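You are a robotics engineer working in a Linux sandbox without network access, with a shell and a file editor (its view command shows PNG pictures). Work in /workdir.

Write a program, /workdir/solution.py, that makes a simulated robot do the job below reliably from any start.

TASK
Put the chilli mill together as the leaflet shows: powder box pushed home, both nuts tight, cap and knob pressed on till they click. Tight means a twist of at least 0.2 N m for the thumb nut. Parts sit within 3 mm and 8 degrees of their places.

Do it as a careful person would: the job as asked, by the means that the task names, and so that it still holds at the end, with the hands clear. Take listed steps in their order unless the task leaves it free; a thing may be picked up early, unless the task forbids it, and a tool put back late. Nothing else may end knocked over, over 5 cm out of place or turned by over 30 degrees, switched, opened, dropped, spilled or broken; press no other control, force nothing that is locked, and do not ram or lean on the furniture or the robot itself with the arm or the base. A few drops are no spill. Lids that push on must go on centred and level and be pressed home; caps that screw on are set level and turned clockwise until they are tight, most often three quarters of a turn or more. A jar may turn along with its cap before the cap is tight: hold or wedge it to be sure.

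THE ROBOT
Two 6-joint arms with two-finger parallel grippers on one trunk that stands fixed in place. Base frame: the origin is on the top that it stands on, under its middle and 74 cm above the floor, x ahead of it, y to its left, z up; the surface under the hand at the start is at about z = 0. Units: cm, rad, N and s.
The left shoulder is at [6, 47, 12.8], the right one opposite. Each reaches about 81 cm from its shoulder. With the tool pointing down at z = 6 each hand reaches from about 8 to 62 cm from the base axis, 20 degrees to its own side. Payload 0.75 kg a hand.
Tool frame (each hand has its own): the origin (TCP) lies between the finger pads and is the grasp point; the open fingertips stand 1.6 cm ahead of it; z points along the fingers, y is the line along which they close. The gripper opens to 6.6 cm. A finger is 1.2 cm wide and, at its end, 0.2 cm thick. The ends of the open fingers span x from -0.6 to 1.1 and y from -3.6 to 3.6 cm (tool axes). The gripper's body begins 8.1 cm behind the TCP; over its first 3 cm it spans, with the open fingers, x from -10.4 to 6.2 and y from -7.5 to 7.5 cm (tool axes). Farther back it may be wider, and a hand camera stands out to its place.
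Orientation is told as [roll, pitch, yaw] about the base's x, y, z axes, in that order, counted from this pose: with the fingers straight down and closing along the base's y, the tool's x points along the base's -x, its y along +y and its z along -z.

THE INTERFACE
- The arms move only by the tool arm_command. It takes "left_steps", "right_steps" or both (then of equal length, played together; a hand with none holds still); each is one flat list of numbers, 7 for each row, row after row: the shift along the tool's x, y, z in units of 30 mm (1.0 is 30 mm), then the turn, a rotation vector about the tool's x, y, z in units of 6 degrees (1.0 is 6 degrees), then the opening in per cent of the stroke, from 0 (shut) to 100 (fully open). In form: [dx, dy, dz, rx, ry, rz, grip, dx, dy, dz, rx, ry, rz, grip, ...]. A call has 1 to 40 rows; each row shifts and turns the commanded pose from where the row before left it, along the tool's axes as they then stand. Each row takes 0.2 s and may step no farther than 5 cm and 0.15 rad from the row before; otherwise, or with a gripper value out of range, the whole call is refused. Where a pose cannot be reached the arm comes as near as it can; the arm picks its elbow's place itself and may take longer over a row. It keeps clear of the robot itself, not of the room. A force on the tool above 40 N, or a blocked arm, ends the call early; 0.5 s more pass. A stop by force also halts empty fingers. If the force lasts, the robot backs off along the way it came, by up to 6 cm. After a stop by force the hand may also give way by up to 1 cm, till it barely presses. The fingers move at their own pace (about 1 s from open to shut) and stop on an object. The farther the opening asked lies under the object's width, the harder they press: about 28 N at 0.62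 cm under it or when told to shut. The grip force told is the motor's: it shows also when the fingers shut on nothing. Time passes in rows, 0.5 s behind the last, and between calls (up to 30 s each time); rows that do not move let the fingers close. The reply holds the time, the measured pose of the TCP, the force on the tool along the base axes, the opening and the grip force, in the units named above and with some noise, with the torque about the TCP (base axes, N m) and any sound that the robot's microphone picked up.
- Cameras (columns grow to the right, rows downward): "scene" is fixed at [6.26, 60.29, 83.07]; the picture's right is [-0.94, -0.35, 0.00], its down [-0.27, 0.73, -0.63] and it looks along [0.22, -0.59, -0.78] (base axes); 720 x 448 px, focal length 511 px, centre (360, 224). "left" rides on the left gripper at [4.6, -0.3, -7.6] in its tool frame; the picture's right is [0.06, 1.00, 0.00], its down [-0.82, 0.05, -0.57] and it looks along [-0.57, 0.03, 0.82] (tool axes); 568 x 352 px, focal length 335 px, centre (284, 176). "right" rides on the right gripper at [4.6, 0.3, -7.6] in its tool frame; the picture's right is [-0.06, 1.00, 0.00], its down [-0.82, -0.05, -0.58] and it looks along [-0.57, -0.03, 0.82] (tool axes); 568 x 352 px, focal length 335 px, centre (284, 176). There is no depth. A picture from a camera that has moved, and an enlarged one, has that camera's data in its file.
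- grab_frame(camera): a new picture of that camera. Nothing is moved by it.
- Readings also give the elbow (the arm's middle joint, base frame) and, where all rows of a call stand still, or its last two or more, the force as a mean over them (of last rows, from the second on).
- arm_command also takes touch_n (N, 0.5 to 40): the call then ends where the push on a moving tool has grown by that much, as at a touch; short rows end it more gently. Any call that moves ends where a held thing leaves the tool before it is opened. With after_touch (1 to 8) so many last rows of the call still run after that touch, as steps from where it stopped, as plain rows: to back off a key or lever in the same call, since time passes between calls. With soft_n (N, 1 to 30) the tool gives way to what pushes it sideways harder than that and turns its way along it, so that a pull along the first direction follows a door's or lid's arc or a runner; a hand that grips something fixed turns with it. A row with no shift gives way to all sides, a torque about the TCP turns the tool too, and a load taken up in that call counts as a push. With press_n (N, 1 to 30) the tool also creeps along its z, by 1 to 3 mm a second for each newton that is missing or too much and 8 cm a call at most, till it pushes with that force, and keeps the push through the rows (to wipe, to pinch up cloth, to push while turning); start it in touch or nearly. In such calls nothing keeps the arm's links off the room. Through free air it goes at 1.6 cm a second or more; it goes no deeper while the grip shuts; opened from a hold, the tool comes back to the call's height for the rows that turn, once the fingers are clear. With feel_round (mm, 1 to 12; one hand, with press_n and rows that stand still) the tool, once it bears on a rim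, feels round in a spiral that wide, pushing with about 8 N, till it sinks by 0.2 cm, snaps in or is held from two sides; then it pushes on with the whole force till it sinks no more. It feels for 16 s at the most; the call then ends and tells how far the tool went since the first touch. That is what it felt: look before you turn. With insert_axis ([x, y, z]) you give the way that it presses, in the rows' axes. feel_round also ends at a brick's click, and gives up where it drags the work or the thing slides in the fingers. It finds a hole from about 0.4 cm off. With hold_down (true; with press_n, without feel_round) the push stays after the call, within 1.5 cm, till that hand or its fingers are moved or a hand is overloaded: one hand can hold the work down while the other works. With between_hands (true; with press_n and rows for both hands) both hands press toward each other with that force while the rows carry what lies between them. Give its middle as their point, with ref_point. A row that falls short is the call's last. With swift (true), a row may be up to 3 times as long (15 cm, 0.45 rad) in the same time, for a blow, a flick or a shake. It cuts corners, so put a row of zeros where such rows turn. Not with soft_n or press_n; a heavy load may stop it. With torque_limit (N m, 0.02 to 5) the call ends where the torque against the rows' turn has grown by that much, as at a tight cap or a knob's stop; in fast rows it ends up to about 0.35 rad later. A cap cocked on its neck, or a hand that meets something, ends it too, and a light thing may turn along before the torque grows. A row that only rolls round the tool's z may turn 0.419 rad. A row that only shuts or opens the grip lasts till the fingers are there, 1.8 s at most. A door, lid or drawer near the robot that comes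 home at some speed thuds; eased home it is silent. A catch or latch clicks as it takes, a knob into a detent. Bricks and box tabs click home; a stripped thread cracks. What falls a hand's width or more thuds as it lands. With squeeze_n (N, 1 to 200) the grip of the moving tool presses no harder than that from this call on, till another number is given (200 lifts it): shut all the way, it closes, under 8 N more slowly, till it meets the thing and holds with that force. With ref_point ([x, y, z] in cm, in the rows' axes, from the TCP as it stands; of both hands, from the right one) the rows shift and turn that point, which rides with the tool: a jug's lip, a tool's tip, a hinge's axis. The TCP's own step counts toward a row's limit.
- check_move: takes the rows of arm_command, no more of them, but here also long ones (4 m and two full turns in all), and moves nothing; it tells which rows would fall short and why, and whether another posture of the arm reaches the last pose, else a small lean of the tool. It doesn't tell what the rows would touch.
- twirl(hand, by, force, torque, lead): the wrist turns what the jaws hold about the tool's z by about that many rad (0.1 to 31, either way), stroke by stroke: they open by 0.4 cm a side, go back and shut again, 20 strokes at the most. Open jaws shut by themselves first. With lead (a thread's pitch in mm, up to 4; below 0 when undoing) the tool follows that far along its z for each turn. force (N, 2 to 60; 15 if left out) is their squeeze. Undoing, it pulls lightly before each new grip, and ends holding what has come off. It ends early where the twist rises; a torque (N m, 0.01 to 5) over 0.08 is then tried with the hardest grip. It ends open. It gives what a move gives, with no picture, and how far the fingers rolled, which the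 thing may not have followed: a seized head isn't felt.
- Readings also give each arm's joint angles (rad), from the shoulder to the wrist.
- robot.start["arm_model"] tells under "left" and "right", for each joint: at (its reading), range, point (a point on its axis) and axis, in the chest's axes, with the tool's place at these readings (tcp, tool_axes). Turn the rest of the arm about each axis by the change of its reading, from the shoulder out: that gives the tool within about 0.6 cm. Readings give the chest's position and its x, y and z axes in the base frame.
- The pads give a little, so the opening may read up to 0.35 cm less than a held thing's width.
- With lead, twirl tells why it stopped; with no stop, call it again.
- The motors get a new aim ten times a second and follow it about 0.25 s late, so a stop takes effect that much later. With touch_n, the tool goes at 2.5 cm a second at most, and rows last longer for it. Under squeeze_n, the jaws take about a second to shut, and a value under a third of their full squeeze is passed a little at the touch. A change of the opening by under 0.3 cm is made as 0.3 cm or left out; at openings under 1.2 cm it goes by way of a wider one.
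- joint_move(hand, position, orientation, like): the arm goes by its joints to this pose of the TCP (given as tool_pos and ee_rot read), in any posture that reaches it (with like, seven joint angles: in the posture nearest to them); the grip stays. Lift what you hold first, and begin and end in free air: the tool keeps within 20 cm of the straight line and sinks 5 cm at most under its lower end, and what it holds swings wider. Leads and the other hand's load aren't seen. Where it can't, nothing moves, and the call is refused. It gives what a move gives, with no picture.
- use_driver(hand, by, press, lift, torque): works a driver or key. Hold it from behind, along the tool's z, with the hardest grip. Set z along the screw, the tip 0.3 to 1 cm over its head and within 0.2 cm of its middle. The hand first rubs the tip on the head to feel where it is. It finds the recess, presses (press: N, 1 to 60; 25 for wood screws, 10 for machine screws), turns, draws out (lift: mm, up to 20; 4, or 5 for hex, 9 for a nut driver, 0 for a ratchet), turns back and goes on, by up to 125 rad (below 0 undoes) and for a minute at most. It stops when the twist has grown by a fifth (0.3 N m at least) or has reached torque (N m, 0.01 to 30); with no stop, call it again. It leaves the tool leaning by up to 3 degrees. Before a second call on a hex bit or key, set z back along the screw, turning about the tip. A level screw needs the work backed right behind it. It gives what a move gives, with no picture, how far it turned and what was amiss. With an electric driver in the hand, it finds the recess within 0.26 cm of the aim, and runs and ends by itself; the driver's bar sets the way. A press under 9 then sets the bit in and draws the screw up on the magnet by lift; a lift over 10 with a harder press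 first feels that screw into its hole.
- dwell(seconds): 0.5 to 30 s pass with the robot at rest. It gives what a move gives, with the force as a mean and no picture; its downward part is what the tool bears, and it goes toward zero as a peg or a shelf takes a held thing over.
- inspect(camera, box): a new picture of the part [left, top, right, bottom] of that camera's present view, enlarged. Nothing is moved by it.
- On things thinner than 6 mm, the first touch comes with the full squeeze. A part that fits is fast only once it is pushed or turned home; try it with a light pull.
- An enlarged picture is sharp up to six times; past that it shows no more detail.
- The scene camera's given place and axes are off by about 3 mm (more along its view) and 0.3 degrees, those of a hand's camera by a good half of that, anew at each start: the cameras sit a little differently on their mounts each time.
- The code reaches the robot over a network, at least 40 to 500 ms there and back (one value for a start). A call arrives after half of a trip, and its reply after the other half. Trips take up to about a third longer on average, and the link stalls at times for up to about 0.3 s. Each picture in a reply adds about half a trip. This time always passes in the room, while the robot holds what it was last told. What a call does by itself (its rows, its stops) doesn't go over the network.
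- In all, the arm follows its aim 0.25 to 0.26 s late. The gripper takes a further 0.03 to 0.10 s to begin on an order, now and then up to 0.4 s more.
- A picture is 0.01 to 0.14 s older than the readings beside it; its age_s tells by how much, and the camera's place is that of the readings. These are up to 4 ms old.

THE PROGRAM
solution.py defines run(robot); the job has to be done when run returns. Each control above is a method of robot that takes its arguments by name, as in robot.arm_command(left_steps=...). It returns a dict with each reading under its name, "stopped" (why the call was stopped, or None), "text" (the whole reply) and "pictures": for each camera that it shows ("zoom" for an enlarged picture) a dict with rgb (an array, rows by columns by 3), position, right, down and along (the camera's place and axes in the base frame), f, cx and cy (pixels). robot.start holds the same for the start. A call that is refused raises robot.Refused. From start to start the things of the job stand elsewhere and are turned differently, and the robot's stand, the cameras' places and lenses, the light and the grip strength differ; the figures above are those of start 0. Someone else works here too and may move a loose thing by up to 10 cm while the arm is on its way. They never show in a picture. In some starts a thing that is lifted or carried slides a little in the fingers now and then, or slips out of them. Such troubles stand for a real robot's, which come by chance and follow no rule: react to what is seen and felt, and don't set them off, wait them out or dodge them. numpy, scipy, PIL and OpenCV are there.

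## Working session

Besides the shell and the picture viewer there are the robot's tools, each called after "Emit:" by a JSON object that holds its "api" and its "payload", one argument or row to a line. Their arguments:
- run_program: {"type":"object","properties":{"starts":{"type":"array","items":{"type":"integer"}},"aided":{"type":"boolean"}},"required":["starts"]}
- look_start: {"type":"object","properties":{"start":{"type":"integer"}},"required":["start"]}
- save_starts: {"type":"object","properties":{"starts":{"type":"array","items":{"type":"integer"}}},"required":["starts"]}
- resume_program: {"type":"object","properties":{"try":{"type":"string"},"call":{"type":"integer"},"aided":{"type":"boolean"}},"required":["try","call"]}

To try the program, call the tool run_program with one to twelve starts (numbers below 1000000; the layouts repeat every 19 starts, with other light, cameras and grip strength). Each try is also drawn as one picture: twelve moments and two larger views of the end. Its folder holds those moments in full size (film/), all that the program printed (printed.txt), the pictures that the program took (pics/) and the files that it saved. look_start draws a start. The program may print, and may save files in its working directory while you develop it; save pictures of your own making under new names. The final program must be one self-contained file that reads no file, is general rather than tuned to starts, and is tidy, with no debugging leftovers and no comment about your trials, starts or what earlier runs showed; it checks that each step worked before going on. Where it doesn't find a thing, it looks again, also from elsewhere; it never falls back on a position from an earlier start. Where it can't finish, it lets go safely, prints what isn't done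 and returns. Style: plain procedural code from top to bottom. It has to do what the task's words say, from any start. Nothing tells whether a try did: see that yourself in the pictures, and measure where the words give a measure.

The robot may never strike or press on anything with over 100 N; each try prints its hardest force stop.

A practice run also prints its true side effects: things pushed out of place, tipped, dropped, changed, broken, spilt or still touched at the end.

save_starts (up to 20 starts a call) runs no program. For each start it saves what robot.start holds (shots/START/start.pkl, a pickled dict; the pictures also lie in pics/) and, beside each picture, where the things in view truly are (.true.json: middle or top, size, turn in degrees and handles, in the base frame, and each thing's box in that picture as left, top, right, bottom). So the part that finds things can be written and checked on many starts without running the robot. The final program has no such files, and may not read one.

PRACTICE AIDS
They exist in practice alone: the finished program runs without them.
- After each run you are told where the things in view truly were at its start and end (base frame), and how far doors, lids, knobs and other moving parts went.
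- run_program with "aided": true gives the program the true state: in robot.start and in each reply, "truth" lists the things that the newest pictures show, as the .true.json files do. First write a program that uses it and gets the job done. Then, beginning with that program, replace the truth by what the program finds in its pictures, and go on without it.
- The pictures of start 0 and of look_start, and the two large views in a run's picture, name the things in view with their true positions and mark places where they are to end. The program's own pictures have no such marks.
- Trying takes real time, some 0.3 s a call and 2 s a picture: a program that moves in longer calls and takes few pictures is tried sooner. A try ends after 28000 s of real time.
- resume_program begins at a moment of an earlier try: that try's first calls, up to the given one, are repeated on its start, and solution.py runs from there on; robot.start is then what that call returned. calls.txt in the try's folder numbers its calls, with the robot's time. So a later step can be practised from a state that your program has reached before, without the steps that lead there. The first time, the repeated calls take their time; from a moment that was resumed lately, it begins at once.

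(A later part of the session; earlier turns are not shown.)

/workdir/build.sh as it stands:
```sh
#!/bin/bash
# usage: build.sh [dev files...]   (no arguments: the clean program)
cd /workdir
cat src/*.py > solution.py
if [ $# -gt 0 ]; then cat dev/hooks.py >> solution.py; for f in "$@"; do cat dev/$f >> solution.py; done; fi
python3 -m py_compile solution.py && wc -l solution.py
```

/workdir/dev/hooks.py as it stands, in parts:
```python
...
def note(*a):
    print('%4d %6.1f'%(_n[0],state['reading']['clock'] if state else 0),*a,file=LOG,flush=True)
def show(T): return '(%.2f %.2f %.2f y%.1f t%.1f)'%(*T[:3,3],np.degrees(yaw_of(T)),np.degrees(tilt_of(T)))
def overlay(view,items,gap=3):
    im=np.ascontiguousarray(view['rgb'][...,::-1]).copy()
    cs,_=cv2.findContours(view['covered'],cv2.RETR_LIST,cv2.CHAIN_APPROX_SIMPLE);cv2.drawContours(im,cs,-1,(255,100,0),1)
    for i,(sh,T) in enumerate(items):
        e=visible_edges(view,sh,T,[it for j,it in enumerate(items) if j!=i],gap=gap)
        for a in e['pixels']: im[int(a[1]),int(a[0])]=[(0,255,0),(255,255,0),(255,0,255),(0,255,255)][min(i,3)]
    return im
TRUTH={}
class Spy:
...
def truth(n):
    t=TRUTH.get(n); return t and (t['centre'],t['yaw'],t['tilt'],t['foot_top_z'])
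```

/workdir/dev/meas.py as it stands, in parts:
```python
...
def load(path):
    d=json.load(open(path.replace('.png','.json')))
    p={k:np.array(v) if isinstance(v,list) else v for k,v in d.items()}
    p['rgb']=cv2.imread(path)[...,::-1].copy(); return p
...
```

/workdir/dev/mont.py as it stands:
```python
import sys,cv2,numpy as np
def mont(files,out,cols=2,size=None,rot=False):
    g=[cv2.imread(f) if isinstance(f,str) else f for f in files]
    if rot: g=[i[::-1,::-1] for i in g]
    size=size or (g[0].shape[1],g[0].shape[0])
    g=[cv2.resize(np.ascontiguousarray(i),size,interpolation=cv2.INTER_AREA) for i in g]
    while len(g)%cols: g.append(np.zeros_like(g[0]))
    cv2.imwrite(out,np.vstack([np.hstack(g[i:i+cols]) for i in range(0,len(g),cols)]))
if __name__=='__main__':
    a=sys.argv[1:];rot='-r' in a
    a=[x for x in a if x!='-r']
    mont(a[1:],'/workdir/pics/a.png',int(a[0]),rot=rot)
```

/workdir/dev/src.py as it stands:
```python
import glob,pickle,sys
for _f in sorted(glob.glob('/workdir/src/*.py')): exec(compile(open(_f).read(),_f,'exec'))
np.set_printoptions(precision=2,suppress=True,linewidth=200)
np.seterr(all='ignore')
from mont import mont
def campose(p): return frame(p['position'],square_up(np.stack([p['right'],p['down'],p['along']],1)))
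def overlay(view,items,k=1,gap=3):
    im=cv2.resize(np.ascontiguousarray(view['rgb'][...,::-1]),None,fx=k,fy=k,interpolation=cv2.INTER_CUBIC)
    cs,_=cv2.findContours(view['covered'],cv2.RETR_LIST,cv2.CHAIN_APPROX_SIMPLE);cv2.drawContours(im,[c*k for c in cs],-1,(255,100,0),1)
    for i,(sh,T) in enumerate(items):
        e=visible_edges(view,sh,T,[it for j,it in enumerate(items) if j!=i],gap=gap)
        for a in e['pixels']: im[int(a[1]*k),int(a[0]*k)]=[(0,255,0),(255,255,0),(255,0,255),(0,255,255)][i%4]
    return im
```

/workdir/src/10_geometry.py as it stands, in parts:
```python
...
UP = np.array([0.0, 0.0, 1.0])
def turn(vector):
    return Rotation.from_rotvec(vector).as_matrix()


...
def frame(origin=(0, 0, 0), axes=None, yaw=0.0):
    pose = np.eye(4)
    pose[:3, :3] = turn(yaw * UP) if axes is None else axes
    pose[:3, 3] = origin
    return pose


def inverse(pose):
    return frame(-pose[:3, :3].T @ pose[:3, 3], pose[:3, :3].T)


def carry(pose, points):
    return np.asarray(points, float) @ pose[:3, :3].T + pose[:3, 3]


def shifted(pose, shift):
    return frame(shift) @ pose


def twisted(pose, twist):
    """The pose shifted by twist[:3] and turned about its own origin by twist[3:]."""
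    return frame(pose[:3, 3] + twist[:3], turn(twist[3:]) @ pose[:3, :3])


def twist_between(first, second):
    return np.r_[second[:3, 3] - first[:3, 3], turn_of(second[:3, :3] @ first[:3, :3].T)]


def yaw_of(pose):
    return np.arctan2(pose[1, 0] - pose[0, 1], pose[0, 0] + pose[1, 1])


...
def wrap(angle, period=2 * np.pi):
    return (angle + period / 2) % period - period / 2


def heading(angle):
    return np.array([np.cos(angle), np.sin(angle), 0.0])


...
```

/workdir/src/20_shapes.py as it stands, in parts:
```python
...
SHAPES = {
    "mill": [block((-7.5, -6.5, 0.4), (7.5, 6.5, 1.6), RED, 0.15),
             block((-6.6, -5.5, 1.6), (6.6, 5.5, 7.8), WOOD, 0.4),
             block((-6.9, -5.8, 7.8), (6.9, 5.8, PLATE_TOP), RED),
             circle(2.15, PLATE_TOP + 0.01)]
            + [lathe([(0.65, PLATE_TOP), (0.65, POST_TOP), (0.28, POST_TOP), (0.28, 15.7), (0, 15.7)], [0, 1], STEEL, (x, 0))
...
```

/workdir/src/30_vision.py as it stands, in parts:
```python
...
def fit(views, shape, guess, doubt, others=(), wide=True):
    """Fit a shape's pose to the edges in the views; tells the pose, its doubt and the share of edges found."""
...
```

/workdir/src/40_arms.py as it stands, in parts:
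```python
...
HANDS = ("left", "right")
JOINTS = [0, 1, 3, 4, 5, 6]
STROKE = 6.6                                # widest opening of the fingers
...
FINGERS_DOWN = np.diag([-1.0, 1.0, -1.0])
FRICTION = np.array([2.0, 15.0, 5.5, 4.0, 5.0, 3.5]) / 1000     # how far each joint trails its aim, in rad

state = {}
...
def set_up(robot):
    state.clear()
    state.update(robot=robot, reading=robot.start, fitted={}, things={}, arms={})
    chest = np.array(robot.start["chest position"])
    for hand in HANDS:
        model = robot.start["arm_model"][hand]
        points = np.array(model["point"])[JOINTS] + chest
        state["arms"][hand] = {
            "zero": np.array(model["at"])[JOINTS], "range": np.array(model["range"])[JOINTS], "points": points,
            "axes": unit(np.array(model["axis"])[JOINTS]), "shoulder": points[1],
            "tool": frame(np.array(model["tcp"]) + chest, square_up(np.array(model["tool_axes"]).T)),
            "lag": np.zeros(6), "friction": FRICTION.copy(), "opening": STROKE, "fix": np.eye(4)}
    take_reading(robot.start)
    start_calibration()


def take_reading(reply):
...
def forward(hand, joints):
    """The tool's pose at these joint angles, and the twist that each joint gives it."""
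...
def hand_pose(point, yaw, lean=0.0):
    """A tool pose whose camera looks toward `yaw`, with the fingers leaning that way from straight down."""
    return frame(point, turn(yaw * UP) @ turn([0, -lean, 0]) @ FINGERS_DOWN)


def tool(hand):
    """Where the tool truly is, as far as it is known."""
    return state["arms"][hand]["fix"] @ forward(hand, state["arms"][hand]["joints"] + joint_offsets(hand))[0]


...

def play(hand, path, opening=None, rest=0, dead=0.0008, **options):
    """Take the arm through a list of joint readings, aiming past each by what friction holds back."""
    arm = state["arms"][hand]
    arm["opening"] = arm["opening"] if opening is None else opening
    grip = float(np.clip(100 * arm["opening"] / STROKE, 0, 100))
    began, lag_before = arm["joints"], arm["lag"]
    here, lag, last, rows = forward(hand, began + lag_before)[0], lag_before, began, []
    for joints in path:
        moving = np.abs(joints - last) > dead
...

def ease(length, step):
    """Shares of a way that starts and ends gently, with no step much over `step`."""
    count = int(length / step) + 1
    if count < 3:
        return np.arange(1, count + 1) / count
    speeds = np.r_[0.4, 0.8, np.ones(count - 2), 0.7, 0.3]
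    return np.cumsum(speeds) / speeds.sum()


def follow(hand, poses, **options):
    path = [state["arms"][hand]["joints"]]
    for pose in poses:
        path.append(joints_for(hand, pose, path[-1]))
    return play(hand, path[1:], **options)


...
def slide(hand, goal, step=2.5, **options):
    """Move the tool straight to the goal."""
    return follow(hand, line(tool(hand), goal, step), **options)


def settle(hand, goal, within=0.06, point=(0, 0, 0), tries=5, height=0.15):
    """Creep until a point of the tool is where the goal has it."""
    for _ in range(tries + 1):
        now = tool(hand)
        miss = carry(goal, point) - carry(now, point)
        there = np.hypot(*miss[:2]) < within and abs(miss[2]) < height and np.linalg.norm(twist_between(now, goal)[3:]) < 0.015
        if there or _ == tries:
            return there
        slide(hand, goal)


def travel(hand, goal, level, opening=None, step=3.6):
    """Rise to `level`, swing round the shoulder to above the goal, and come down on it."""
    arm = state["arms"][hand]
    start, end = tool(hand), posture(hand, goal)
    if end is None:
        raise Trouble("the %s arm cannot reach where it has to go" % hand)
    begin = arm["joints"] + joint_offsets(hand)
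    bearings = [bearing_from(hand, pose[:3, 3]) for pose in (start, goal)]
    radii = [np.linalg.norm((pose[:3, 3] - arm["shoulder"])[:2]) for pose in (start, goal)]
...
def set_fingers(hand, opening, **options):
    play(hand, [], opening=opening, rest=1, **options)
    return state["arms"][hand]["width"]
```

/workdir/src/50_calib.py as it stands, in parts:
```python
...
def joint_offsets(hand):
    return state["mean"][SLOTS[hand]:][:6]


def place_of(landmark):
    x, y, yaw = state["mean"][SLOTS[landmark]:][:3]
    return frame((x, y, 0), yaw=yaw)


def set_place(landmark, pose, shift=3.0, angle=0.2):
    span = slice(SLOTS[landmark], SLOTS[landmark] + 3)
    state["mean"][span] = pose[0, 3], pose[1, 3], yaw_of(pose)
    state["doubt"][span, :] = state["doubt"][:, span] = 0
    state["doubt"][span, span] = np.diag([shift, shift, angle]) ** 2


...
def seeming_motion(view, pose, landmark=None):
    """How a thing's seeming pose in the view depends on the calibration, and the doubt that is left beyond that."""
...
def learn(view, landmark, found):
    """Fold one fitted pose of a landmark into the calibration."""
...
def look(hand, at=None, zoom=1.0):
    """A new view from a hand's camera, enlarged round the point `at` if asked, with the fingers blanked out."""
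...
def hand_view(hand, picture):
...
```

```bash
cd /workdir && cat > dev/an4.py <<'EOF'
from src import *
st,log=pickle.load(open('/workdir/runs/009_start18/log.pkl','rb'))
class R: start=st
set_up(R)
h='left';q0=log[0][1][h][1];r0=np.array(log[0][1][h][3])[JOINTS]
for i,(tag,d,c) in enumerate(log):
    a,q,t,raw=d[h]
    if tag not in('up1','one0','one1','one2','one3','one4') or tag=='up1' and i>12: continue
    e=twist_between(forward(h,a)[0],forward(h,q)[0])
    print('%-6s'%tag,' '.join('%6.1f'%x for x in (q-q0)*1000),'| raw',' '.join('%4.0f'%x for x in (np.array(raw)[JOINTS]-r0)*1000),'| err',' '.join('%5.1f'%x for x in e*[10,10,10,1e3,1e3,1e3]))
print(q0,state['arms'][h]['axes'],state['arms'][h]['points'])
EOF
cd dev; python3 an4.py
```

```text
up1       2.1   -2.5    4.8    1.1    0.2   -2.0 | raw    2   -2    4    2    1    0 | err   2.5  -3.4 -17.2  35.8   6.5  -5.1
up1       3.3   -2.3    4.3    0.7    2.4   -0.9 | raw    3   -2    4    2    3    0 | err   2.7  -3.4 -17.2  37.1   5.2  -5.1
up1       4.2   -3.5    5.5    0.8    2.4    0.1 | raw    3   -4    4    2    3    2 | err   3.0  -3.5 -17.2  36.3   4.0  -5.0
up1       5.0   -4.3    6.3    0.8    2.4    0.9 | raw    5   -4    4    2    3    2 | err   3.3  -3.7 -17.2  35.6   2.8  -4.9
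up1       5.5   -7.1    7.3    9.4    2.0    9.0 | raw    5   -7    6    9    3   11 | err   2.1  -4.2 -16.4  30.9   8.8   2.4
up1       5.4   -7.5    8.3    9.3    8.6    8.8 | raw    5   -7    7   11    8   11 | err   2.5  -3.0 -16.5  37.1   9.6   2.0
up1       5.3   -9.4   10.3    9.9    6.6    8.7 | raw    5   -9    7   11    8   11 | err   3.1  -3.2 -16.5  34.4   8.4   2.2
up1       7.0   -7.9    7.8    9.5    9.4   10.4 | raw    7   -9    7   11   10   13 | err   3.2  -3.7 -16.5  35.6   7.2   2.2
up1       8.6   -9.4    9.1    9.6    9.6   12.0 | raw    9   -9    7   11   10   13 | err   3.1  -3.8 -16.4  34.9   6.0   2.3
up1      10.0   -9.7    9.9    9.8    9.0   13.4 | raw    9  -11    9   11   10   14 | err   3.3  -4.2 -16.7  34.1   4.8   2.4
up1       9.9  -12.8   13.6   14.6    9.7   13.5 | raw   10  -12   13   14   10   16 | err   2.8  -3.7 -16.5  33.3   8.6   2.5
up1      11.7  -14.8   16.8   14.2   10.5   15.2 | raw   10  -16   16   14   10   16 | err   2.6  -3.3 -16.7  34.6   7.4   2.5
one0     45.5  -43.9   44.7   48.0   42.5   45.6 | raw   45  -44   46   49   42   47 | err   2.9  -4.6 -16.2  33.1   7.9   2.1
one0     47.6  -44.4   45.7   48.3   41.8   47.6 | raw   47  -45   46   49   42   49 | err   3.2  -4.4 -16.3  33.1   7.8   5.1
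one0     53.4  -45.5   46.9   47.4   45.5   48.3 | raw   52  -45   46   49   47   49 | err   1.9  -3.6 -16.1  37.1   7.6   2.6
one0     56.2  -45.8   47.4   47.2   45.4   47.1 | raw   56  -45   46   49   47   49 | err   2.0  -3.5 -16.1  37.1   7.5   1.6
one0     56.4  -46.9   50.0   50.6   46.0   45.3 | raw   56  -45   48   51   47   46 | err   2.3  -2.7 -16.3  38.2  11.4   2.5
one1     56.9  -47.2   50.6   50.4   46.0   43.8 | raw   56  -47   49   51   47   46 | err   2.2  -2.9 -17.5  41.2  12.0   0.5
one1     58.3  -53.9   50.2   48.9   44.0   46.9 | raw   57  -54   51   51   43   46 | err   2.0  -3.2 -16.0  36.1   8.9   2.5
one1     57.6  -54.0   50.5   50.8   44.4   46.3 | raw   57  -54   51   51   43   46 | err   1.9  -3.4 -17.2  39.0  11.6   2.4
one1     57.7  -54.7   50.9   50.8   44.7   46.5 | raw   57  -56   51   51   43   46 | err   1.9  -3.5 -18.2  41.9  12.3   2.4
one1     58.2  -59.4   51.6   49.2   46.3   45.3 | raw   57  -59   51   51   47   47 | err   1.9  -2.9 -17.7  42.8  11.0   0.7
one2     58.9  -67.8   60.7   49.1   38.3   46.1 | raw   57  -66   60   51   40   47 | err   1.5  -2.6 -16.1  32.9   8.5   1.6
one2     58.4  -68.4   61.2   50.0   42.8   45.6 | raw   57  -68   60   51   43   47 | err   1.4  -2.1 -15.1  34.0   9.7   1.1
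one2     58.4  -68.7   61.3   50.0   43.0   45.6 | raw   57  -68   60   51   43   47 | err   1.6  -2.5 -14.1  31.1   9.0   1.1
one2     58.5  -69.1   61.6   50.0   43.1   45.8 | raw   57  -68   62   51   43   47 | err   1.6  -2.9 -13.2  28.2   8.3   1.1
one2     58.7  -69.6   62.2   50.1   42.9   45.9 | raw   57  -70   62   51   43   47 | err   1.6  -3.3 -12.4  25.3   7.6   1.1
one3     59.5  -69.5   62.9   49.9   43.1   46.6 | raw   59  -70   62   51   43   47 | err   1.9  -3.1 -12.6  26.9   4.7   1.1
one3     60.1  -69.8   62.9   54.1   46.8   45.4 | raw   59  -70   63   56   47   47 | err   1.2  -2.5 -12.4  29.7   6.7  -1.0
one3     60.1  -69.8   62.5   54.1   47.1   45.5 | raw   59  -70   63   56   47   47 | err   1.8  -2.3 -12.3  30.4   3.8  -0.8
one3     60.2  -70.6   63.3   54.1   47.1   45.6 | raw   59  -70   63   56   47   47 | err   2.3  -2.0 -12.3  31.1   0.9  -0.6
one3     59.7  -70.7   65.1   63.6   44.8   45.7 | raw   59  -70   63   63   45   47 | err   1.3  -2.4 -12.7  29.0   7.0  -0.2
one4     59.9  -71.2   65.7   63.6   44.6   45.9 | raw   59  -72   65   65   45   47 | err   1.3  -2.9 -12.7  26.1   6.3   0.2
one4     60.7  -71.2   67.9   62.9   45.3   46.3 | raw   59  -72   67   65   45   47 | err   1.1  -3.0 -13.4  26.2   5.6   0.1
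one4     60.1  -70.7   68.8   64.3   46.3   45.6 | raw   59  -72   70   65   45   47 | err   1.1  -3.2 -13.8  25.3   6.9   0.1
one4     60.0  -72.9   71.7   64.1   58.0   45.1 | raw   59  -72   70   65   59   47 | err   0.7  -0.8 -13.5  34.4   8.9  -1.2
one4     60.0  -72.5   70.5   64.2   58.9   45.2 | raw   59  -73   70   65   59   47 | err   0.8  -1.5 -13.4  31.4   8.3  -0.9
[1.28 0.3  1.24 0.05 1.7  1.27] [[ 0.    0.   -1.  ]
 [ 0.8   0.6   0.  ]
 [ 0.8   0.6   0.  ]
 [-0.59  0.77 -0.24]
 [ 0.8   0.6   0.  ]
 [ 0.01 -0.01  1.  ]] [[ 6.   47.01  7.99]
 [ 6.   47.01 12.79]
 [16.42 33.28 38.06]
 [28.16 17.8  42.8 ]
 [34.04 10.06 45.17]
 [33.96 10.18 34.69]]
```

```bash
cd /workdir && python3 - <<'EOF'
import re
s=open('src/40_arms.py').read()
s=s.replace("FRICTION = np.array([2.0, 15.0, 5.5, 4.0, 5.0, 3.5]) / 1000","FRICTION = np.array([2.0, 17.0, 6.0, 3.5, 5.0, 2.5]) / 1000")
a=s.index('def play(');b=s.index('def ease(')
s=s[:a]+'''def play(hand, path, opening=None, rest=0, allow=1.0, **options):
    """Take the arm through a list of joint readings, aiming past each by what friction holds back."""
    arm = state["arms"][hand]
    arm["opening"] = arm["opening"] if opening is None else opening
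    grip = float(np.clip(100 * arm["opening"] / STROKE, 0, 100))
    began, lag = arm["joints"], arm["lag"]
    here, last, rows = forward(hand, began + lag)[0], began, []
    for joints in path:
        moving = np.abs(joints - last) > 0.0008
        lag = lag + moving * allow * (np.sign(joints - last) * FRICTION - lag)
        last = np.where(moving, joints, last)
        there = forward(hand, joints + lag)[0]
        shift, spin = np.split(twist_between(np.eye(4), inverse(here) @ there), 2)
        count = int(max(np.linalg.norm(shift) / 4.9, np.linalg.norm(spin) / 0.148)) + 1
        for index in range(count):
            part = turn(-spin * index / count) @ shift / count
            rows.append([*(part / 3), *(np.degrees(spin) / count / 6), grip])
        here = there
    rows += [[0, 0, 0, 0, 0, 0, grip]] * rest
    for first in range(0, len(rows), 40):
        steps = [float(value) for row in rows[first:first + 40] for value in row]
        reply = take_reading(state["robot"].arm_command(**{hand + "_steps": steps}, **options))
        if reply["stopped"]:
            break
    if reply["stopped"] or "press_n" in options:
        arm["lag"] = np.zeros(6)
    else:
        trailing = np.clip(last + lag - arm["joints"], -FRICTION, FRICTION)
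        arm["lag"] = np.where(np.abs(arm["joints"] - began) > 0.03, lag, trailing)
    return reply


'''+s[b:]
a=s.index('def settle(');b=s.index('def travel(')
s=s[:a]+'''def creep(hand, goal, point=(0, 0, 0), way=-UP, gaps=(1.0, 0.6, 0.3, 0.0), within=0.05, allow=np.array([.7,0,0,0,0,0])):
    """Close in on the goal along `way` in short steps, each of which takes out what a point of the tool lies aside."""
    for step in range(len(gaps) + 4):
        now = tool(hand)
        miss = carry(goal, point) - carry(now, point)
        aside, spin = miss - (miss @ way) * way, twist_between(now, goal)[3:]
        if step >= len(gaps) and np.linalg.norm(aside) < within and miss @ way < 0.12:
            break
        ahead = max(miss @ way - gaps[min(step, len(gaps) - 1)], 0.0)
        spin = spin * np.clip(1 - 0.006 / (np.linalg.norm(spin) + 1e-9), 0, 1)
        axes = turn(spin) @ now[:3, :3]
        follow(hand, [frame(carry(now, point) + aside + ahead * way - axes @ point, axes)], allow=allow)
    return step


'''+s[b:]
s=s.replace(', "friction": FRICTION.copy()','')
open('src/40_arms.py','w').write(s)
EOF
cat > dev/t2.py <<'EOF'
def run(robot):
    robot=Spy(robot);set_up(robot)
    rng=np.random.default_rng(1)
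    travel('right',hand_pose((20,-35,26),0),26)
    for h,g0 in (('left',hand_pose((20,8,21),-1.2)),('right',hand_pose((22,-14,12),1.0))):
      if h=='right': travel('left',hand_pose((20,35,26),0),26)
      for allow in ([.7,0,0,0,0,0],[0]*6,[.7,0,.5,.5,.5,0]):
        for i in range(4):
            g=twisted(g0,rng.normal(size=6)*[2,2,.5,.02,.02,.3])
            travel(h,shifted(g,1.6*UP),g[2,3]+6);d0=twist_between(g,tool(h))
            n=creep(h,g,allow=np.array(allow));d=twist_between(g,tool(h))
            follow(h,[shifted(tool(h),-.6*UP)],allow=0);d2=twist_between(g,tool(h))
            note(h,allow,d0[:3],n,d[:3],(d[3:]*1000).round(),d2[:3])
EOF
./build.sh t2.py
```

```text
821 solution.py
```

Emit:
{"api": "run_program", "payload": {
  "starts": [18]
}}

```text
start 18: the program ran to its end; ended at 218 s after 185 calls; force stops 0; side effects: none; picture: runs/010_start18/film.png
truly, at the start (base frame, cm): chilli mill middle [25.5, 2.0, 7.9], turned 158.0 degrees; powder box middle [25.9, 23.3, 2.4], turned -88.0 degrees; burr spindle middle [40.0, 21.2, 7.5], turned -88.0 degrees; ring burr middle [24.6, 35.3, 1.5], turned -88.0 degrees; brass hopper middle [37.2, 34.1, 2.8], turned -88.0 degrees; red bridge bar middle [39.9, -22.4, 1.6], turned -89.0 degrees; white spacer middle [24.1, -30.8, 1.4], turned -89.0 degrees; black crank middle [40.0, -43.2, 2.8], turned -136.0 degrees; thumb nut middle [23.8, -17.8, 1.1], turned -89.0 degrees; thumb nut middle [24.0, -24.3, 1.1], turned -89.0 degrees; domed cap middle [24.3, -36.8, 1.4], turned -89.0 degrees; wooden crank knob middle [33.7, -35.6, 2.2], turned -89.0 degrees; leaflet middle [58.5, 0.1, 13.3], turned -89.0 degrees; crank tray middle [31.6, -27.6, 0.7], turned -89.0 degrees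; burr tray middle [31.8, 31.0, 1.2], turned -88.0 degrees
truly, at the end (base frame, cm): chilli mill middle [25.5, 2.0, 7.9], turned 158.0 degrees; burr spindle middle [40.0, 21.2, 7.5], turned -88.0 degrees; brass hopper middle [37.2, 34.1, 2.8], turned -88.0 degrees; red bridge bar middle [39.9, -22.4, 1.6], turned -89.0 degrees; white spacer middle [24.1, -30.8, 1.4], turned -89.0 degrees; black crank middle [40.0, -43.2, 2.8], turned -136.0 degrees; thumb nut middle [23.8, -17.8, 1.1], turned -89.0 degrees; thumb nut middle [24.0, -24.3, 1.1], turned -89.0 degrees; domed cap middle [24.3, -36.8, 1.4], turned -89.0 degrees; wooden crank knob middle [33.7, -35.6, 2.2], turned -89.0 degrees; crank tray middle [31.6, -27.6, 0.7], turned -89.0 degrees; burr tray middle [31.8, 31.0, 1.2], turned -88.0 degrees; leaflet middle [58.5, 0.1, 13.3], turned -89.0 degrees
```

```bash
cd /workdir && cat $(ls -d runs/* | tail -1)/log.txt
```

```text
   7   10.6 left [0.7, 0, 0, 0, 0, 0] [-0.   -0.16  1.4 ] 4 [ 0.03  0.03 -0.19] [-3. -5. -0.] [-0.05  0.05 -0.67]
  13   17.6 left [0.7, 0, 0, 0, 0, 0] [0.02 0.1  1.51] 4 [-0.01  0.01 -0.04] [-5. -6. -1.] [ 0.01 -0.02 -0.62]
  19   24.5 left [0.7, 0, 0, 0, 0, 0] [-0.09 -0.05  1.45] 4 [ 0.02 -0.03  0.01] [-1. -4.  1.] [ 0.03  0.02 -0.66]
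  25   31.9 left [0.7, 0, 0, 0, 0, 0] [0.06 0.08 1.61] 4 [-0.03 -0.03  0.03] [-2. -3. -3.] [-0.03 -0.02 -0.45]
  33   40.8 left [0, 0, 0, 0, 0, 0] [-0.05 -0.06  1.45] 6 [0.03 0.04 0.02] [-1. -1. -1.] [ 0.04 -0.02 -0.49]
  39   48.0 left [0, 0, 0, 0, 0, 0] [-0.06 -0.16  1.49] 4 [ 0.03  0.03 -0.03] [-1.  3.  1.] [ 0.06  0.03 -0.53]
  46   56.3 left [0, 0, 0, 0, 0, 0] [0.06 0.1  1.53] 5 [-0.04  0.02 -0.09] [ 0. -4. -2.] [-0.04  0.03 -0.66]
  53   64.0 left [0, 0, 0, 0, 0, 0] [-0.17  0.11  1.53] 5 [ 0.01 -0.02 -0.  ] [-6. -4. -1.] [ 0.04 -0.05 -0.57]
  63   74.8 left [0.7, 0, 0.5, 0.5, 0.5, 0] [-0.08  0.05  1.63] 7 [-0.08  0.07  0.09] [-4. -3. -2.] [-0.04 -0.1   0.18]
  70   82.5 left [0.7, 0, 0.5, 0.5, 0.5, 0] [-0.13  0.1   1.87] 5 [ 0.01  0.   -0.05] [-5. -2. -1.] [ 0.    0.01 -0.45]
  80   93.2 left [0.7, 0, 0.5, 0.5, 0.5, 0] [ 0.06 -0.03  1.25] 7 [0.   0.07 0.03] [-1.  1.  3.] [ 0.11 -0.22 -0.03]
  87  101.0 left [0.7, 0, 0.5, 0.5, 0.5, 0] [-0.15 -0.06  1.66] 5 [ 0.01 -0.01 -0.03] [-7. -5. -1.] [-0.03  0.07 -0.67]
  95  113.3 right [0.7, 0, 0, 0, 0, 0] [0.47 0.27 1.05] 5 [ 0.03 -0.01 -0.34] [-0.  6.  2.] [ 0.07 -0.08 -0.75]
 104  123.0 right [0.7, 0, 0, 0, 0, 0] [ 0.19 -0.06  1.72] 7 [ 0.01 -0.02 -0.13] [ 4. -3.  2.] [ 0.05  0.   -0.71]
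 110  130.3 right [0.7, 0, 0, 0, 0, 0] [-0.01 -0.13  1.26] 4 [-0.05  0.01 -0.05] [-2.  2. -5.] [-0.01  0.03 -0.62]
 117  139.2 right [0.7, 0, 0, 0, 0, 0] [-0.03  0.03  1.68] 5 [-0.01  0.01 -0.02] [1. 5. 3.] [-0.03  0.02 -0.54]
 127  151.2 right [0, 0, 0, 0, 0, 0] [-0.17  0.11  1.56] 7 [-0.08 -0.02 -0.13] [-3. -2. -1.] [-0.05  0.04 -0.63]
 137  162.9 right [0, 0, 0, 0, 0, 0] [-0.09 -0.05  1.5 ] 7 [-0.07 -0.01 -0.27] [-6.  5.  2.] [ 0.    0.11 -0.68]
 146  173.5 right [0, 0, 0, 0, 0, 0] [-0.14  0.08  1.43] 7 [-0.03 -0.01 -0.21] [-3.  5. -3.] [-0.01  0.05 -0.56]
 152  180.2 right [0, 0, 0, 0, 0, 0] [-0.08 -0.16  1.57] 4 [-0.01 -0.03 -0.08] [-2. -1. -4.] [ 0.03  0.   -0.69]
 162  191.4 right [0.7, 0, 0.5, 0.5, 0.5, 0] [0.04 0.04 1.42] 7 [ 0.06  0.07 -0.49] [-3.  2.  3.] [ 0.12  0.09 -0.76]
 169  199.7 right [0.7, 0, 0.5, 0.5, 0.5, 0] [-0.03  0.    1.41] 5 [ 0.03 -0.04 -0.15] [-2. -0. -6.] [ 0.03 -0.13 -0.64]
 179  210.9 right [0.7, 0, 0.5, 0.5, 0.5, 0] [-0.08  0.02  1.27] 7 [ 0.01 -0.06 -0.31] [-6.  5. -1.] [ 0.16  0.19 -0.55]
 185  218.1 right [0.7, 0, 0.5, 0.5, 0.5, 0] [0.12 0.1  1.41] 4 [-0.02 -0.    0.03] [ 1. -1. -3.] [ 0.03  0.03 -0.56]
```

```bash
cd /workdir && cat > dev/t1.py <<'EOF'
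def sight(hand,tag=''):
    v=look(hand);G=place_of('mill');rows,noise=seeming_motion(v,G,'mill')
    f=fit([v],SHAPES['mill'],G,rows@state['doubt']@rows.T+2*noise)
    cv2.imwrite('o%03d.jpg'%_n[0],overlay(v,[(SHAPES['mill'],f['pose'])]))
    d=twist_between(G,f['pose'])
    if f['share']>.5: p=learn(v,'mill',f)
    note(tag,hand,'%.2f'%f['share'],int(f['count']),d[:3],np.degrees(d[3:]),show(place_of('mill')),truth('chilli mill'),(joint_offsets(hand)*1000).round())
def run(robot):
    robot=Spy(robot);set_up(robot)
    for h in HANDS: hand_view(h,robot.start['pictures'][h])
    t=TRUTH['chilli mill'];set_place('mill',frame(t['centre'],yaw=np.radians(t['yaw'])),1,.05)
    m=place_of('mill')[:3,3];h='left'
    travel('right',hand_pose((20,-35,26),0),26)
    for yaw,lean,back,z in [(0,0,6,22),(-1.2,.4,12,22),(-1.9,0,6,21)]:
        travel(h,hand_pose(m+z*UP-back*heading(yaw),yaw,lean),21);sight(h)
    M=place_of('mill');p=min([carry(M,(0,s*4.0,0)) for s in (-1,1)],key=lambda p:np.linalg.norm(p-state['arms'][h]['shoulder']))
    yaw=wrap(yaw_of(M)+1.2,np.pi)-1.2
    g=hand_pose(p+9.4*UP,yaw)@frame((-.4,0,0))
    travel(h,shifted(g,10*UP),20,opening=5.2);sight(h);slide(h,shifted(g,2.5*UP));creep(h,shifted(g,1*UP));sight(h)
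    r=slide(h,shifted(g,-1.5*UP),step=.3,touch_n=6);note('touch',show(tool(h)),r['left_force'])
    note('w',set_fingers(h,0));sight(h,'gripped');g=tool(h)
    def rep(r,tag):
        robot.grab_frame(camera='left');note(tag,show(tool(h)),r['left_force'],r['left_moment'],r['left_width'],truth('chilli mill'))
    for k in range(5):
        poses=[frame(m)@frame(yaw=b)@frame(-m)@g for b in np.linspace(k*.2,k*.2+.2,4)[1:]]
        r=follow(h,poses);rep(r,'turn')
    g=tool(h)
    for k in range(3):
        r=follow(h,[shifted(g,(-x,0,0)) for x in np.linspace(k*2.5,k*2.5+2.5,4)[1:]]);rep(r,'drag')
    set_fingers(h,5);slide(h,shifted(tool(h),10*UP))
EOF
./build.sh t1.py
```

```text
838 solution.py
```

Emit:
{"api": "run_program", "payload": {
  "starts": [18],
  "aided": true
}}

```text
start 18: the program ran to its end; ended at 49 s after 40 calls; force stops 0; side effects: none; picture: runs/011_start18/film.png
truly, at the start (base frame, cm): chilli mill middle [25.5, 2.0, 7.9], turned 158.0 degrees; powder box middle [25.9, 23.3, 2.4], turned -88.0 degrees; burr spindle middle [40.0, 21.2, 7.5], turned -88.0 degrees; ring burr middle [24.6, 35.3, 1.5], turned -88.0 degrees; brass hopper middle [37.2, 34.1, 2.8], turned -88.0 degrees; red bridge bar middle [39.9, -22.4, 1.6], turned -89.0 degrees; white spacer middle [24.1, -30.8, 1.4], turned -89.0 degrees; black crank middle [40.0, -43.2, 2.8], turned -136.0 degrees; thumb nut middle [23.8, -17.8, 1.1], turned -89.0 degrees; thumb nut middle [24.0, -24.3, 1.1], turned -89.0 degrees; domed cap middle [24.3, -36.8, 1.4], turned -89.0 degrees; wooden crank knob middle [33.7, -35.6, 2.2], turned -89.0 degrees; leaflet middle [58.5, 0.1, 13.3], turned -89.0 degrees; crank tray middle [31.6, -27.6, 0.7], turned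 -89.0 degrees; burr tray middle [31.8, 31.0, 1.2], turned -88.0 degrees
truly, at the end (base frame, cm): chilli mill middle [16.3, 2.2, 7.9], turned -138.0 degrees; powder box middle [25.9, 23.3, 2.4], turned -88.0 degrees; burr spindle middle [40.0, 21.2, 7.5], turned -88.0 degrees; ring burr middle [24.6, 35.3, 1.5], turned -88.0 degrees; brass hopper middle [37.2, 34.1, 2.8], turned -88.0 degrees; red bridge bar middle [39.9, -22.4, 1.6], turned -89.0 degrees; white spacer middle [24.1, -30.8, 1.4], turned -89.0 degrees; black crank middle [40.0, -43.2, 2.8], turned -136.0 degrees; thumb nut middle [23.8, -17.8, 1.1], turned -89.0 degrees; thumb nut middle [24.0, -24.3, 1.1], turned -89.0 degrees; domed cap middle [24.3, -36.8, 1.4], turned -89.0 degrees; wooden crank knob middle [33.7, -35.6, 2.2], turned -89.0 degrees; crank tray middle [31.6, -27.6, 0.7], turned -89.0 degrees; burr tray middle [31.8, 31.0, 1.2], turned -88.0 degrees
```

```bash
cd /workdir && cat $(ls -d runs/* | tail -1)/log.txt | cut -c1-330
```

```text
   3    4.7  left 0.78 149 [-1.52 -1.23 -0.07] [-2.35  1.53  4.5 ] (25.07 2.21 0.00 y160.1 t0.0) ([25.5, 2.0, 7.9], 158.0, 0, [0.0, 15.7]) [ -0.   1.   1. -37.  28. -47.]
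   5    8.6  left 0.78 168 [ 0.16  0.14 -0.01] [-0.11  0.19  0.19] (25.17 2.23 0.00 y159.6 t0.0) ([25.5, 2.0, 7.9], 158.0, 0, [0.0, 15.7]) [  0.   0.   1. -38.  29. -57.]
   7   11.7  left 0.73 168 [0.01 0.05 0.05] [-0.02  0.04  0.06] (25.19 2.23 0.00 y159.6 t0.0) ([25.5, 2.0, 7.9], 158.0, 0, [0.0, 15.7]) [  1.   0.   2. -38.  28. -55.]
   9   16.0  left 0.81 83 [ 0.03 -0.08  0.06] [-0.07  0.03 -0.06] (25.21 2.22 0.00 y159.5 t0.0) ([25.5, 2.0, 7.9], 158.0, 0, [0.0, 15.7]) [  1.   1.   2. -38.  28. -57.]
  19   26.2  left 0.82 101 [ 0.08 -0.01  0.02] [-0.11 -0.06  0.11] (25.22 2.23 0.00 y159.6 t0.0) ([25.5, 2.0, 7.9], 158.0, 0, [0.0, 15.7]) [  1.   1.   1. -38.  28. -57.]
  20   26.2    ! arm_command {'touch_n': 6} stopped in row 9 (left hand): the force on the tool changed by as much as was asked; the commanded pose now lies on the row's line, as far along as the tool got ["stopped in row 9 (left hand): the force on the tool changed by as much as was asked; the commanded pose now lies on the row
  20   29.3 touch (26.96 6.02 8.37 y-137.1 t0.6) [-2.4, 4.9, -2.9]
  21   31.0 w 4.31
  22   31.0 gripped left 0.85 91 [0.01 0.2  0.02] [ 0.14 -0.1   0.18] (25.21 2.21 0.00 y159.7 t0.0) ([25.5, 2.2, 7.9], 158.0, 0, [0.0, 15.7]) [  1.   2.  -1. -38.  30. -54.]
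  24   32.9 turn (26.38 6.00 8.42 y-161.5 t0.5) [9.6, -11.7, -0.5] [-0.03, 0.18, -0.94] 4.35 ([25.4, 2.2, 7.9], 160.0, 0, [0.0, 15.7])
  26   34.6 turn (24.97 6.14 8.26 y-106.3 t1.3) [5.0, -4.1, -0.4] [-0.47, -0.09, -0.7] 4.61 ([24.9, 2.1, 7.9], 168.0, 0, [0.0, 15.7])
  28   36.4 turn (23.63 5.60 8.20 y-40.4 t0.9) [-0.4, -4.5, -2.5] [-0.07, -0.06, -0.75] 4.63 ([24.3, 1.6, 7.9], 177.0, 0, [0.0, 15.7])
  30   38.2 turn (22.93 5.23 8.33 y-14.1 t0.9) [-4.6, -0.6, -12.9] [-0.34, -0.2, -0.96] 4.68 ([24.2, 1.3, 7.9], -172.0, 0, [0.0, 15.7])
  32   39.9 turn (22.52 4.94 8.36 y-13.5 t0.5) [-8.2, 6.1, -0.5] [0.02, 0.07, -1.14] 4.75 ([24.5, 1.3, 7.9], -161.0, 0, [0.0, 15.7])
  34   41.7 drag (21.92 4.90 8.46 y-79.3 t1.3) [10.5, -14.8, -0.3] [0.01, -0.13, -0.51] 4.62 ([24.3, 1.5, 7.9], -156.0, 0, [0.0, 15.7])
  36   43.4 drag (20.05 5.43 8.32 y-2.5 t1.5) [20.8, -5.1, 0.7] [-0.03, -0.17, 0.42] 4.47 ([22.1, 2.3, 7.9], -148.0, 0, [0.0, 15.7])
  38   45.1 drag (17.17 5.48 8.32 y65.6 t0.3) [28.0, -5.7, -0.4] [0.3, -0.39, 0.58] 4.4 ([18.9, 2.6, 7.9], -143.0, 0, [0.0, 15.7])
```

```bash
cd /workdir/dev && cat > v1.py <<'EOF'
from src import *
st,log=pickle.load(open('/workdir/runs/007_start18/log.pkl','rb'))
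for i,l in enumerate(log):
    if i>=34: print(i,l[0],l[1],np.array(l[4]['position']),np.array(l[4]['along']),round(l[4]['f']))
mont([log[i][4]['rgb'][...,::-1] for i in (34,36,38,40,44,46,48,50,53)],'/workdir/pics/a.png',3,rot=True)
EOF
python3 v1.py
```

```text
34 left ring burr [17.2  34.85 15.02] [ 0.59  0.02 -0.81] 335
35 left ring burr zoom [17.2  34.86 15.01] [ 0.59  0.02 -0.81] 670
36 left ring burr [10.32 34.71 12.18] [ 0.86  0.03 -0.51] 335
37 left ring burr zoom [10.31 34.72 12.17] [ 0.86  0.03 -0.51] 670
38 left brass hopper [30.13 33.93 18.58] [ 0.51  0.02 -0.86] 335
39 left brass hopper [21.52 33.83 14.68] [ 0.8   0.03 -0.6 ] 335
40 left powder box [19.22 23.56 21.65] [ 0.51  0.03 -0.86] 335
41 left powder box [27.51 33.92 19.16] [-0.03 -0.58 -0.81] 335
42 left burr spindle [34.44 21.28 25.53] [ 0.51  0.02 -0.86] 335
43 left burr spindle zoom [34.44 21.28 25.53] [ 0.51  0.02 -0.86] 670
44 left burr spindle [25.37 20.8  19.54] [ 0.85  0.04 -0.53] 335
45 right thumb nut [ 16.42 -23.95  15.31] [ 0.58 -0.02 -0.81] 335
46 right thumb nut zoom [ 16.41 -23.95  15.3 ] [ 0.58 -0.02 -0.81] 838
47 right white spacer [ 16.53 -30.44  14.74] [ 0.58 -0.03 -0.82] 335
48 right white spacer zoom [ 16.52 -30.45  14.74] [ 0.58 -0.03 -0.82] 838
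49 right domed cap [ 16.81 -36.29  14.87] [ 0.58 -0.03 -0.82] 335
50 right domed cap zoom [ 16.8  -36.29  14.86] [ 0.58 -0.03 -0.82] 838
51 right wooden crank knob [ 25.85 -35.39  14.86] [ 0.58 -0.03 -0.82] 335
52 right wooden crank knob zoom [ 25.86 -35.39  14.87] [ 0.58 -0.03 -0.82] 838
53 right red bridge bar [ 31.07 -22.06  18.03] [ 0.58 -0.02 -0.82] 335
54 right black crank [ 31.55 -42.71  17.3 ] [ 0.56 -0.02 -0.83] 335
55 right black crank zoom [ 31.54 -42.71  17.3 ] [ 0.56 -0.02 -0.83] 670
```

View /workdir/pics/a.png

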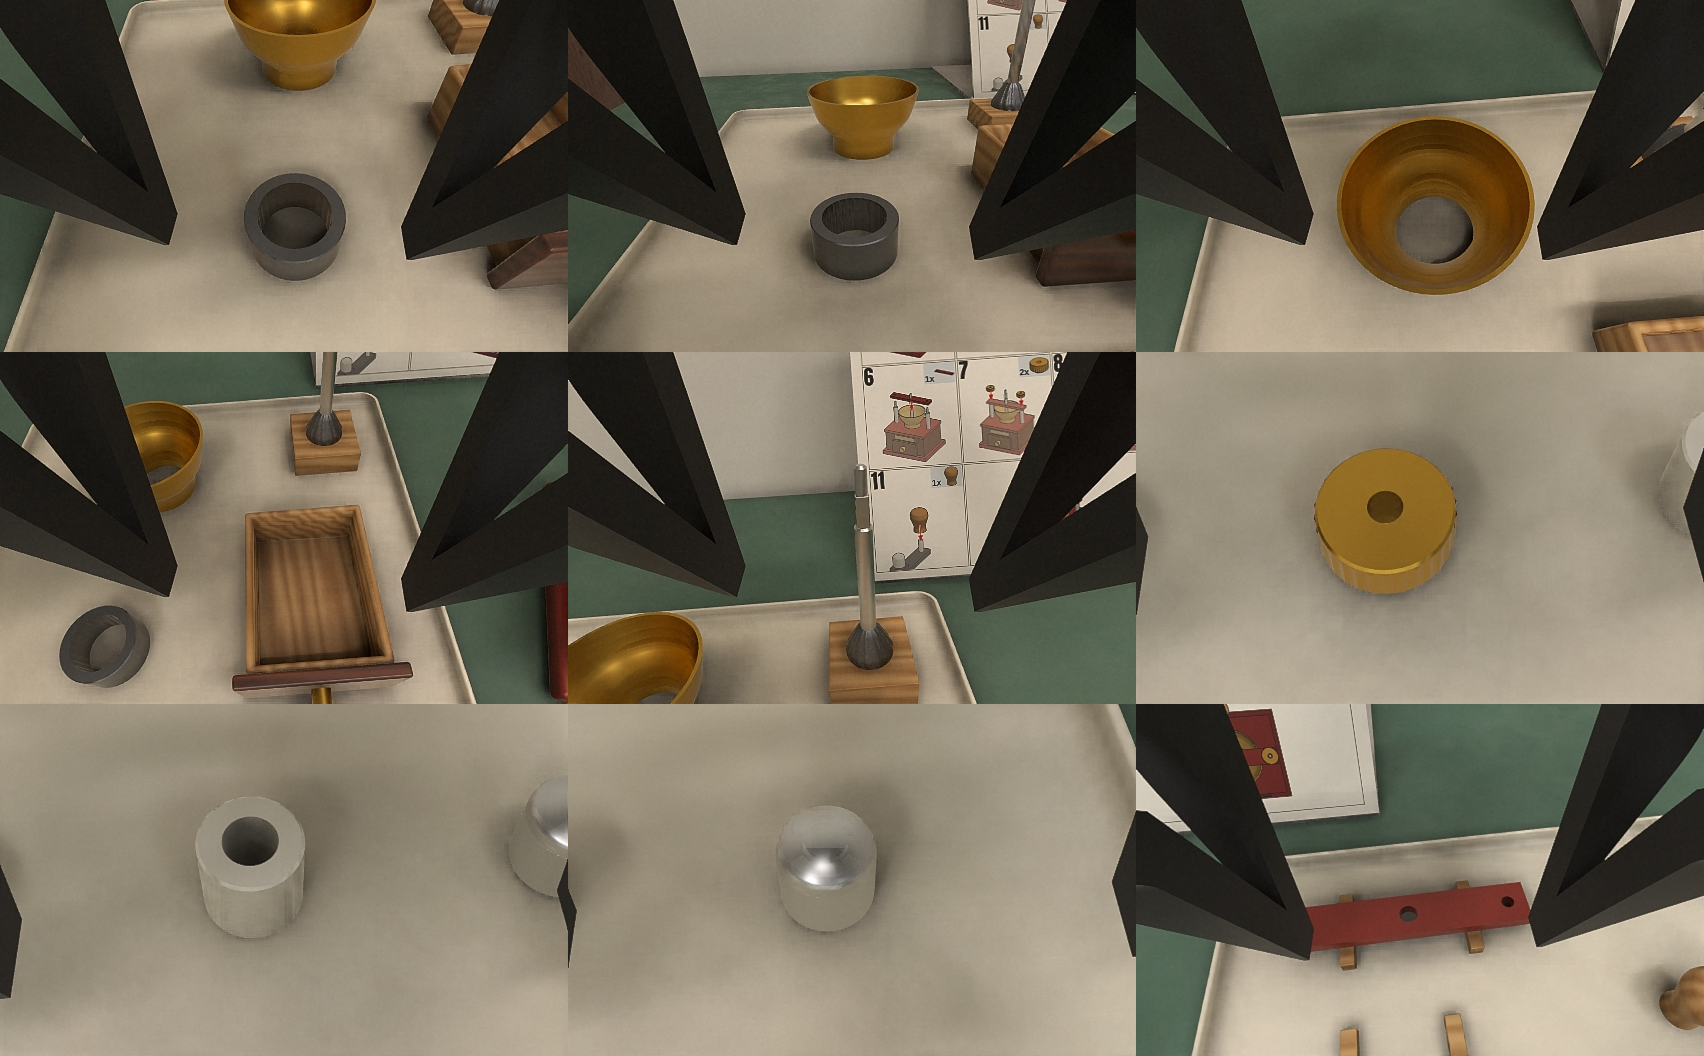

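View /workdir/runs/011_start18/film.png

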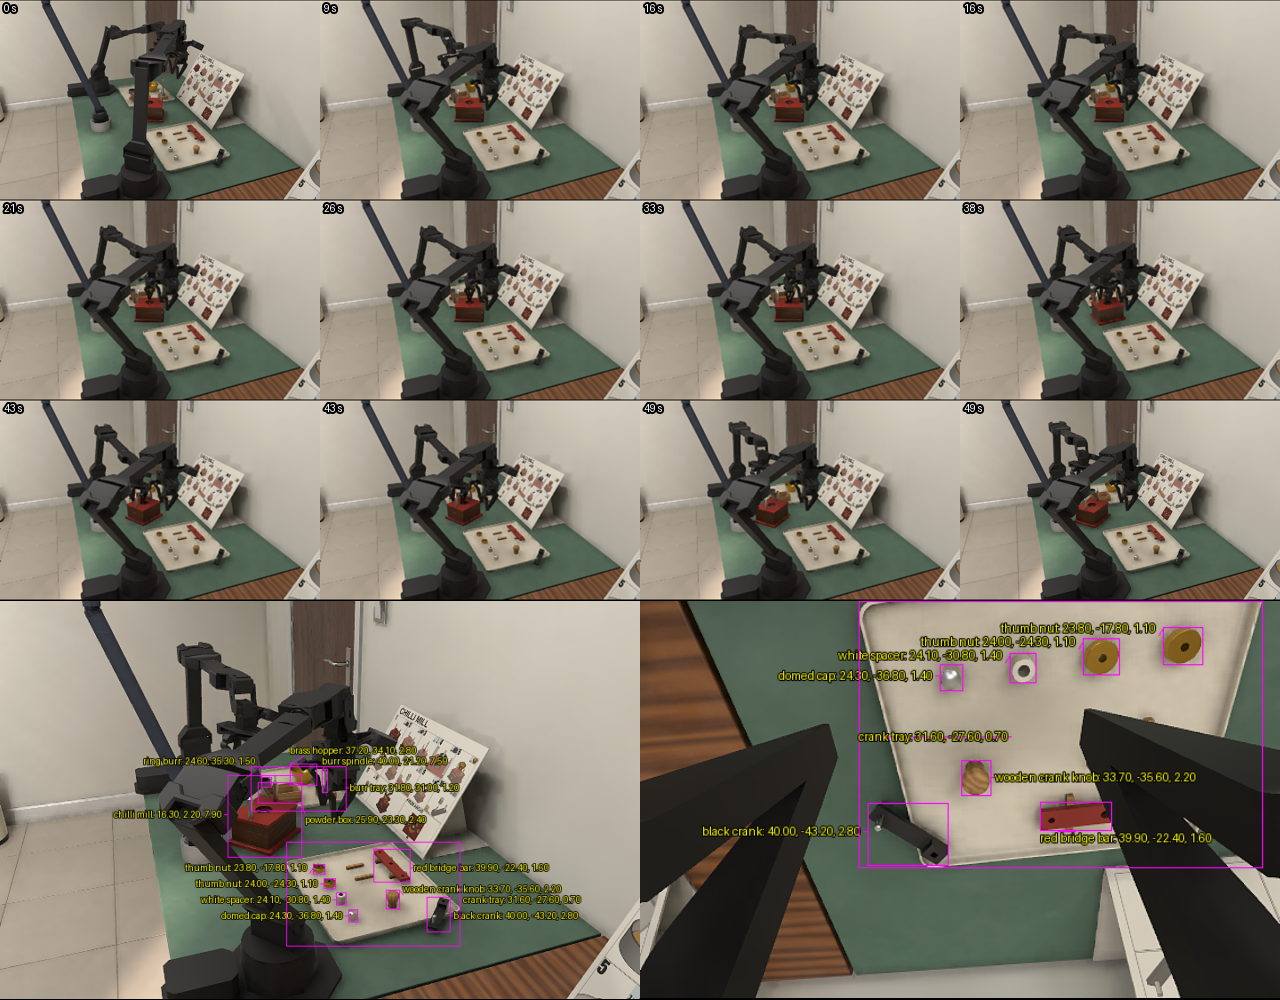

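```bash
cd /workdir && cat > dev/t3.py <<'EOF'
def run(robot):
    robot=Spy(robot);set_up(robot);log=[]
    def shot(h,tag):
        o=robot.grab_frame(camera=h);hand_view(h,o['pictures'][h]);log.append((h,tag,state['reading'],o['pictures'][h]))
    for h in HANDS: log.append((h,'start',robot.start,robot.start['pictures'][h]))
    travel('right',hand_pose((20,-36,30),0),26);shot('right','tray')
    for h,s in (('left',1),('right',-1)):
        travel(h,hand_pose((20,s*7,28),-s*.35,.1),26);shot(h,'mill')
        travel(h,hand_pose((21,s*22,31),0),26);shot(h,'tray')
        travel(h,hand_pose((33,s*24,28),0),26);shot(h,'tray')
        travel(h,hand_pose((33,s*38,28),0),26);shot(h,'tray')
        if h=='left': travel(h,hand_pose((20,s*36,30),0),26);shot(h,'tray')
    pickle.dump((robot.start,log,TRUTH),open('log.pkl','wb'))
    print(os.getcwd(),os.path.exists('/workdir/src'))
EOF
./build.sh t3.py
```

```text
822 solution.py
```

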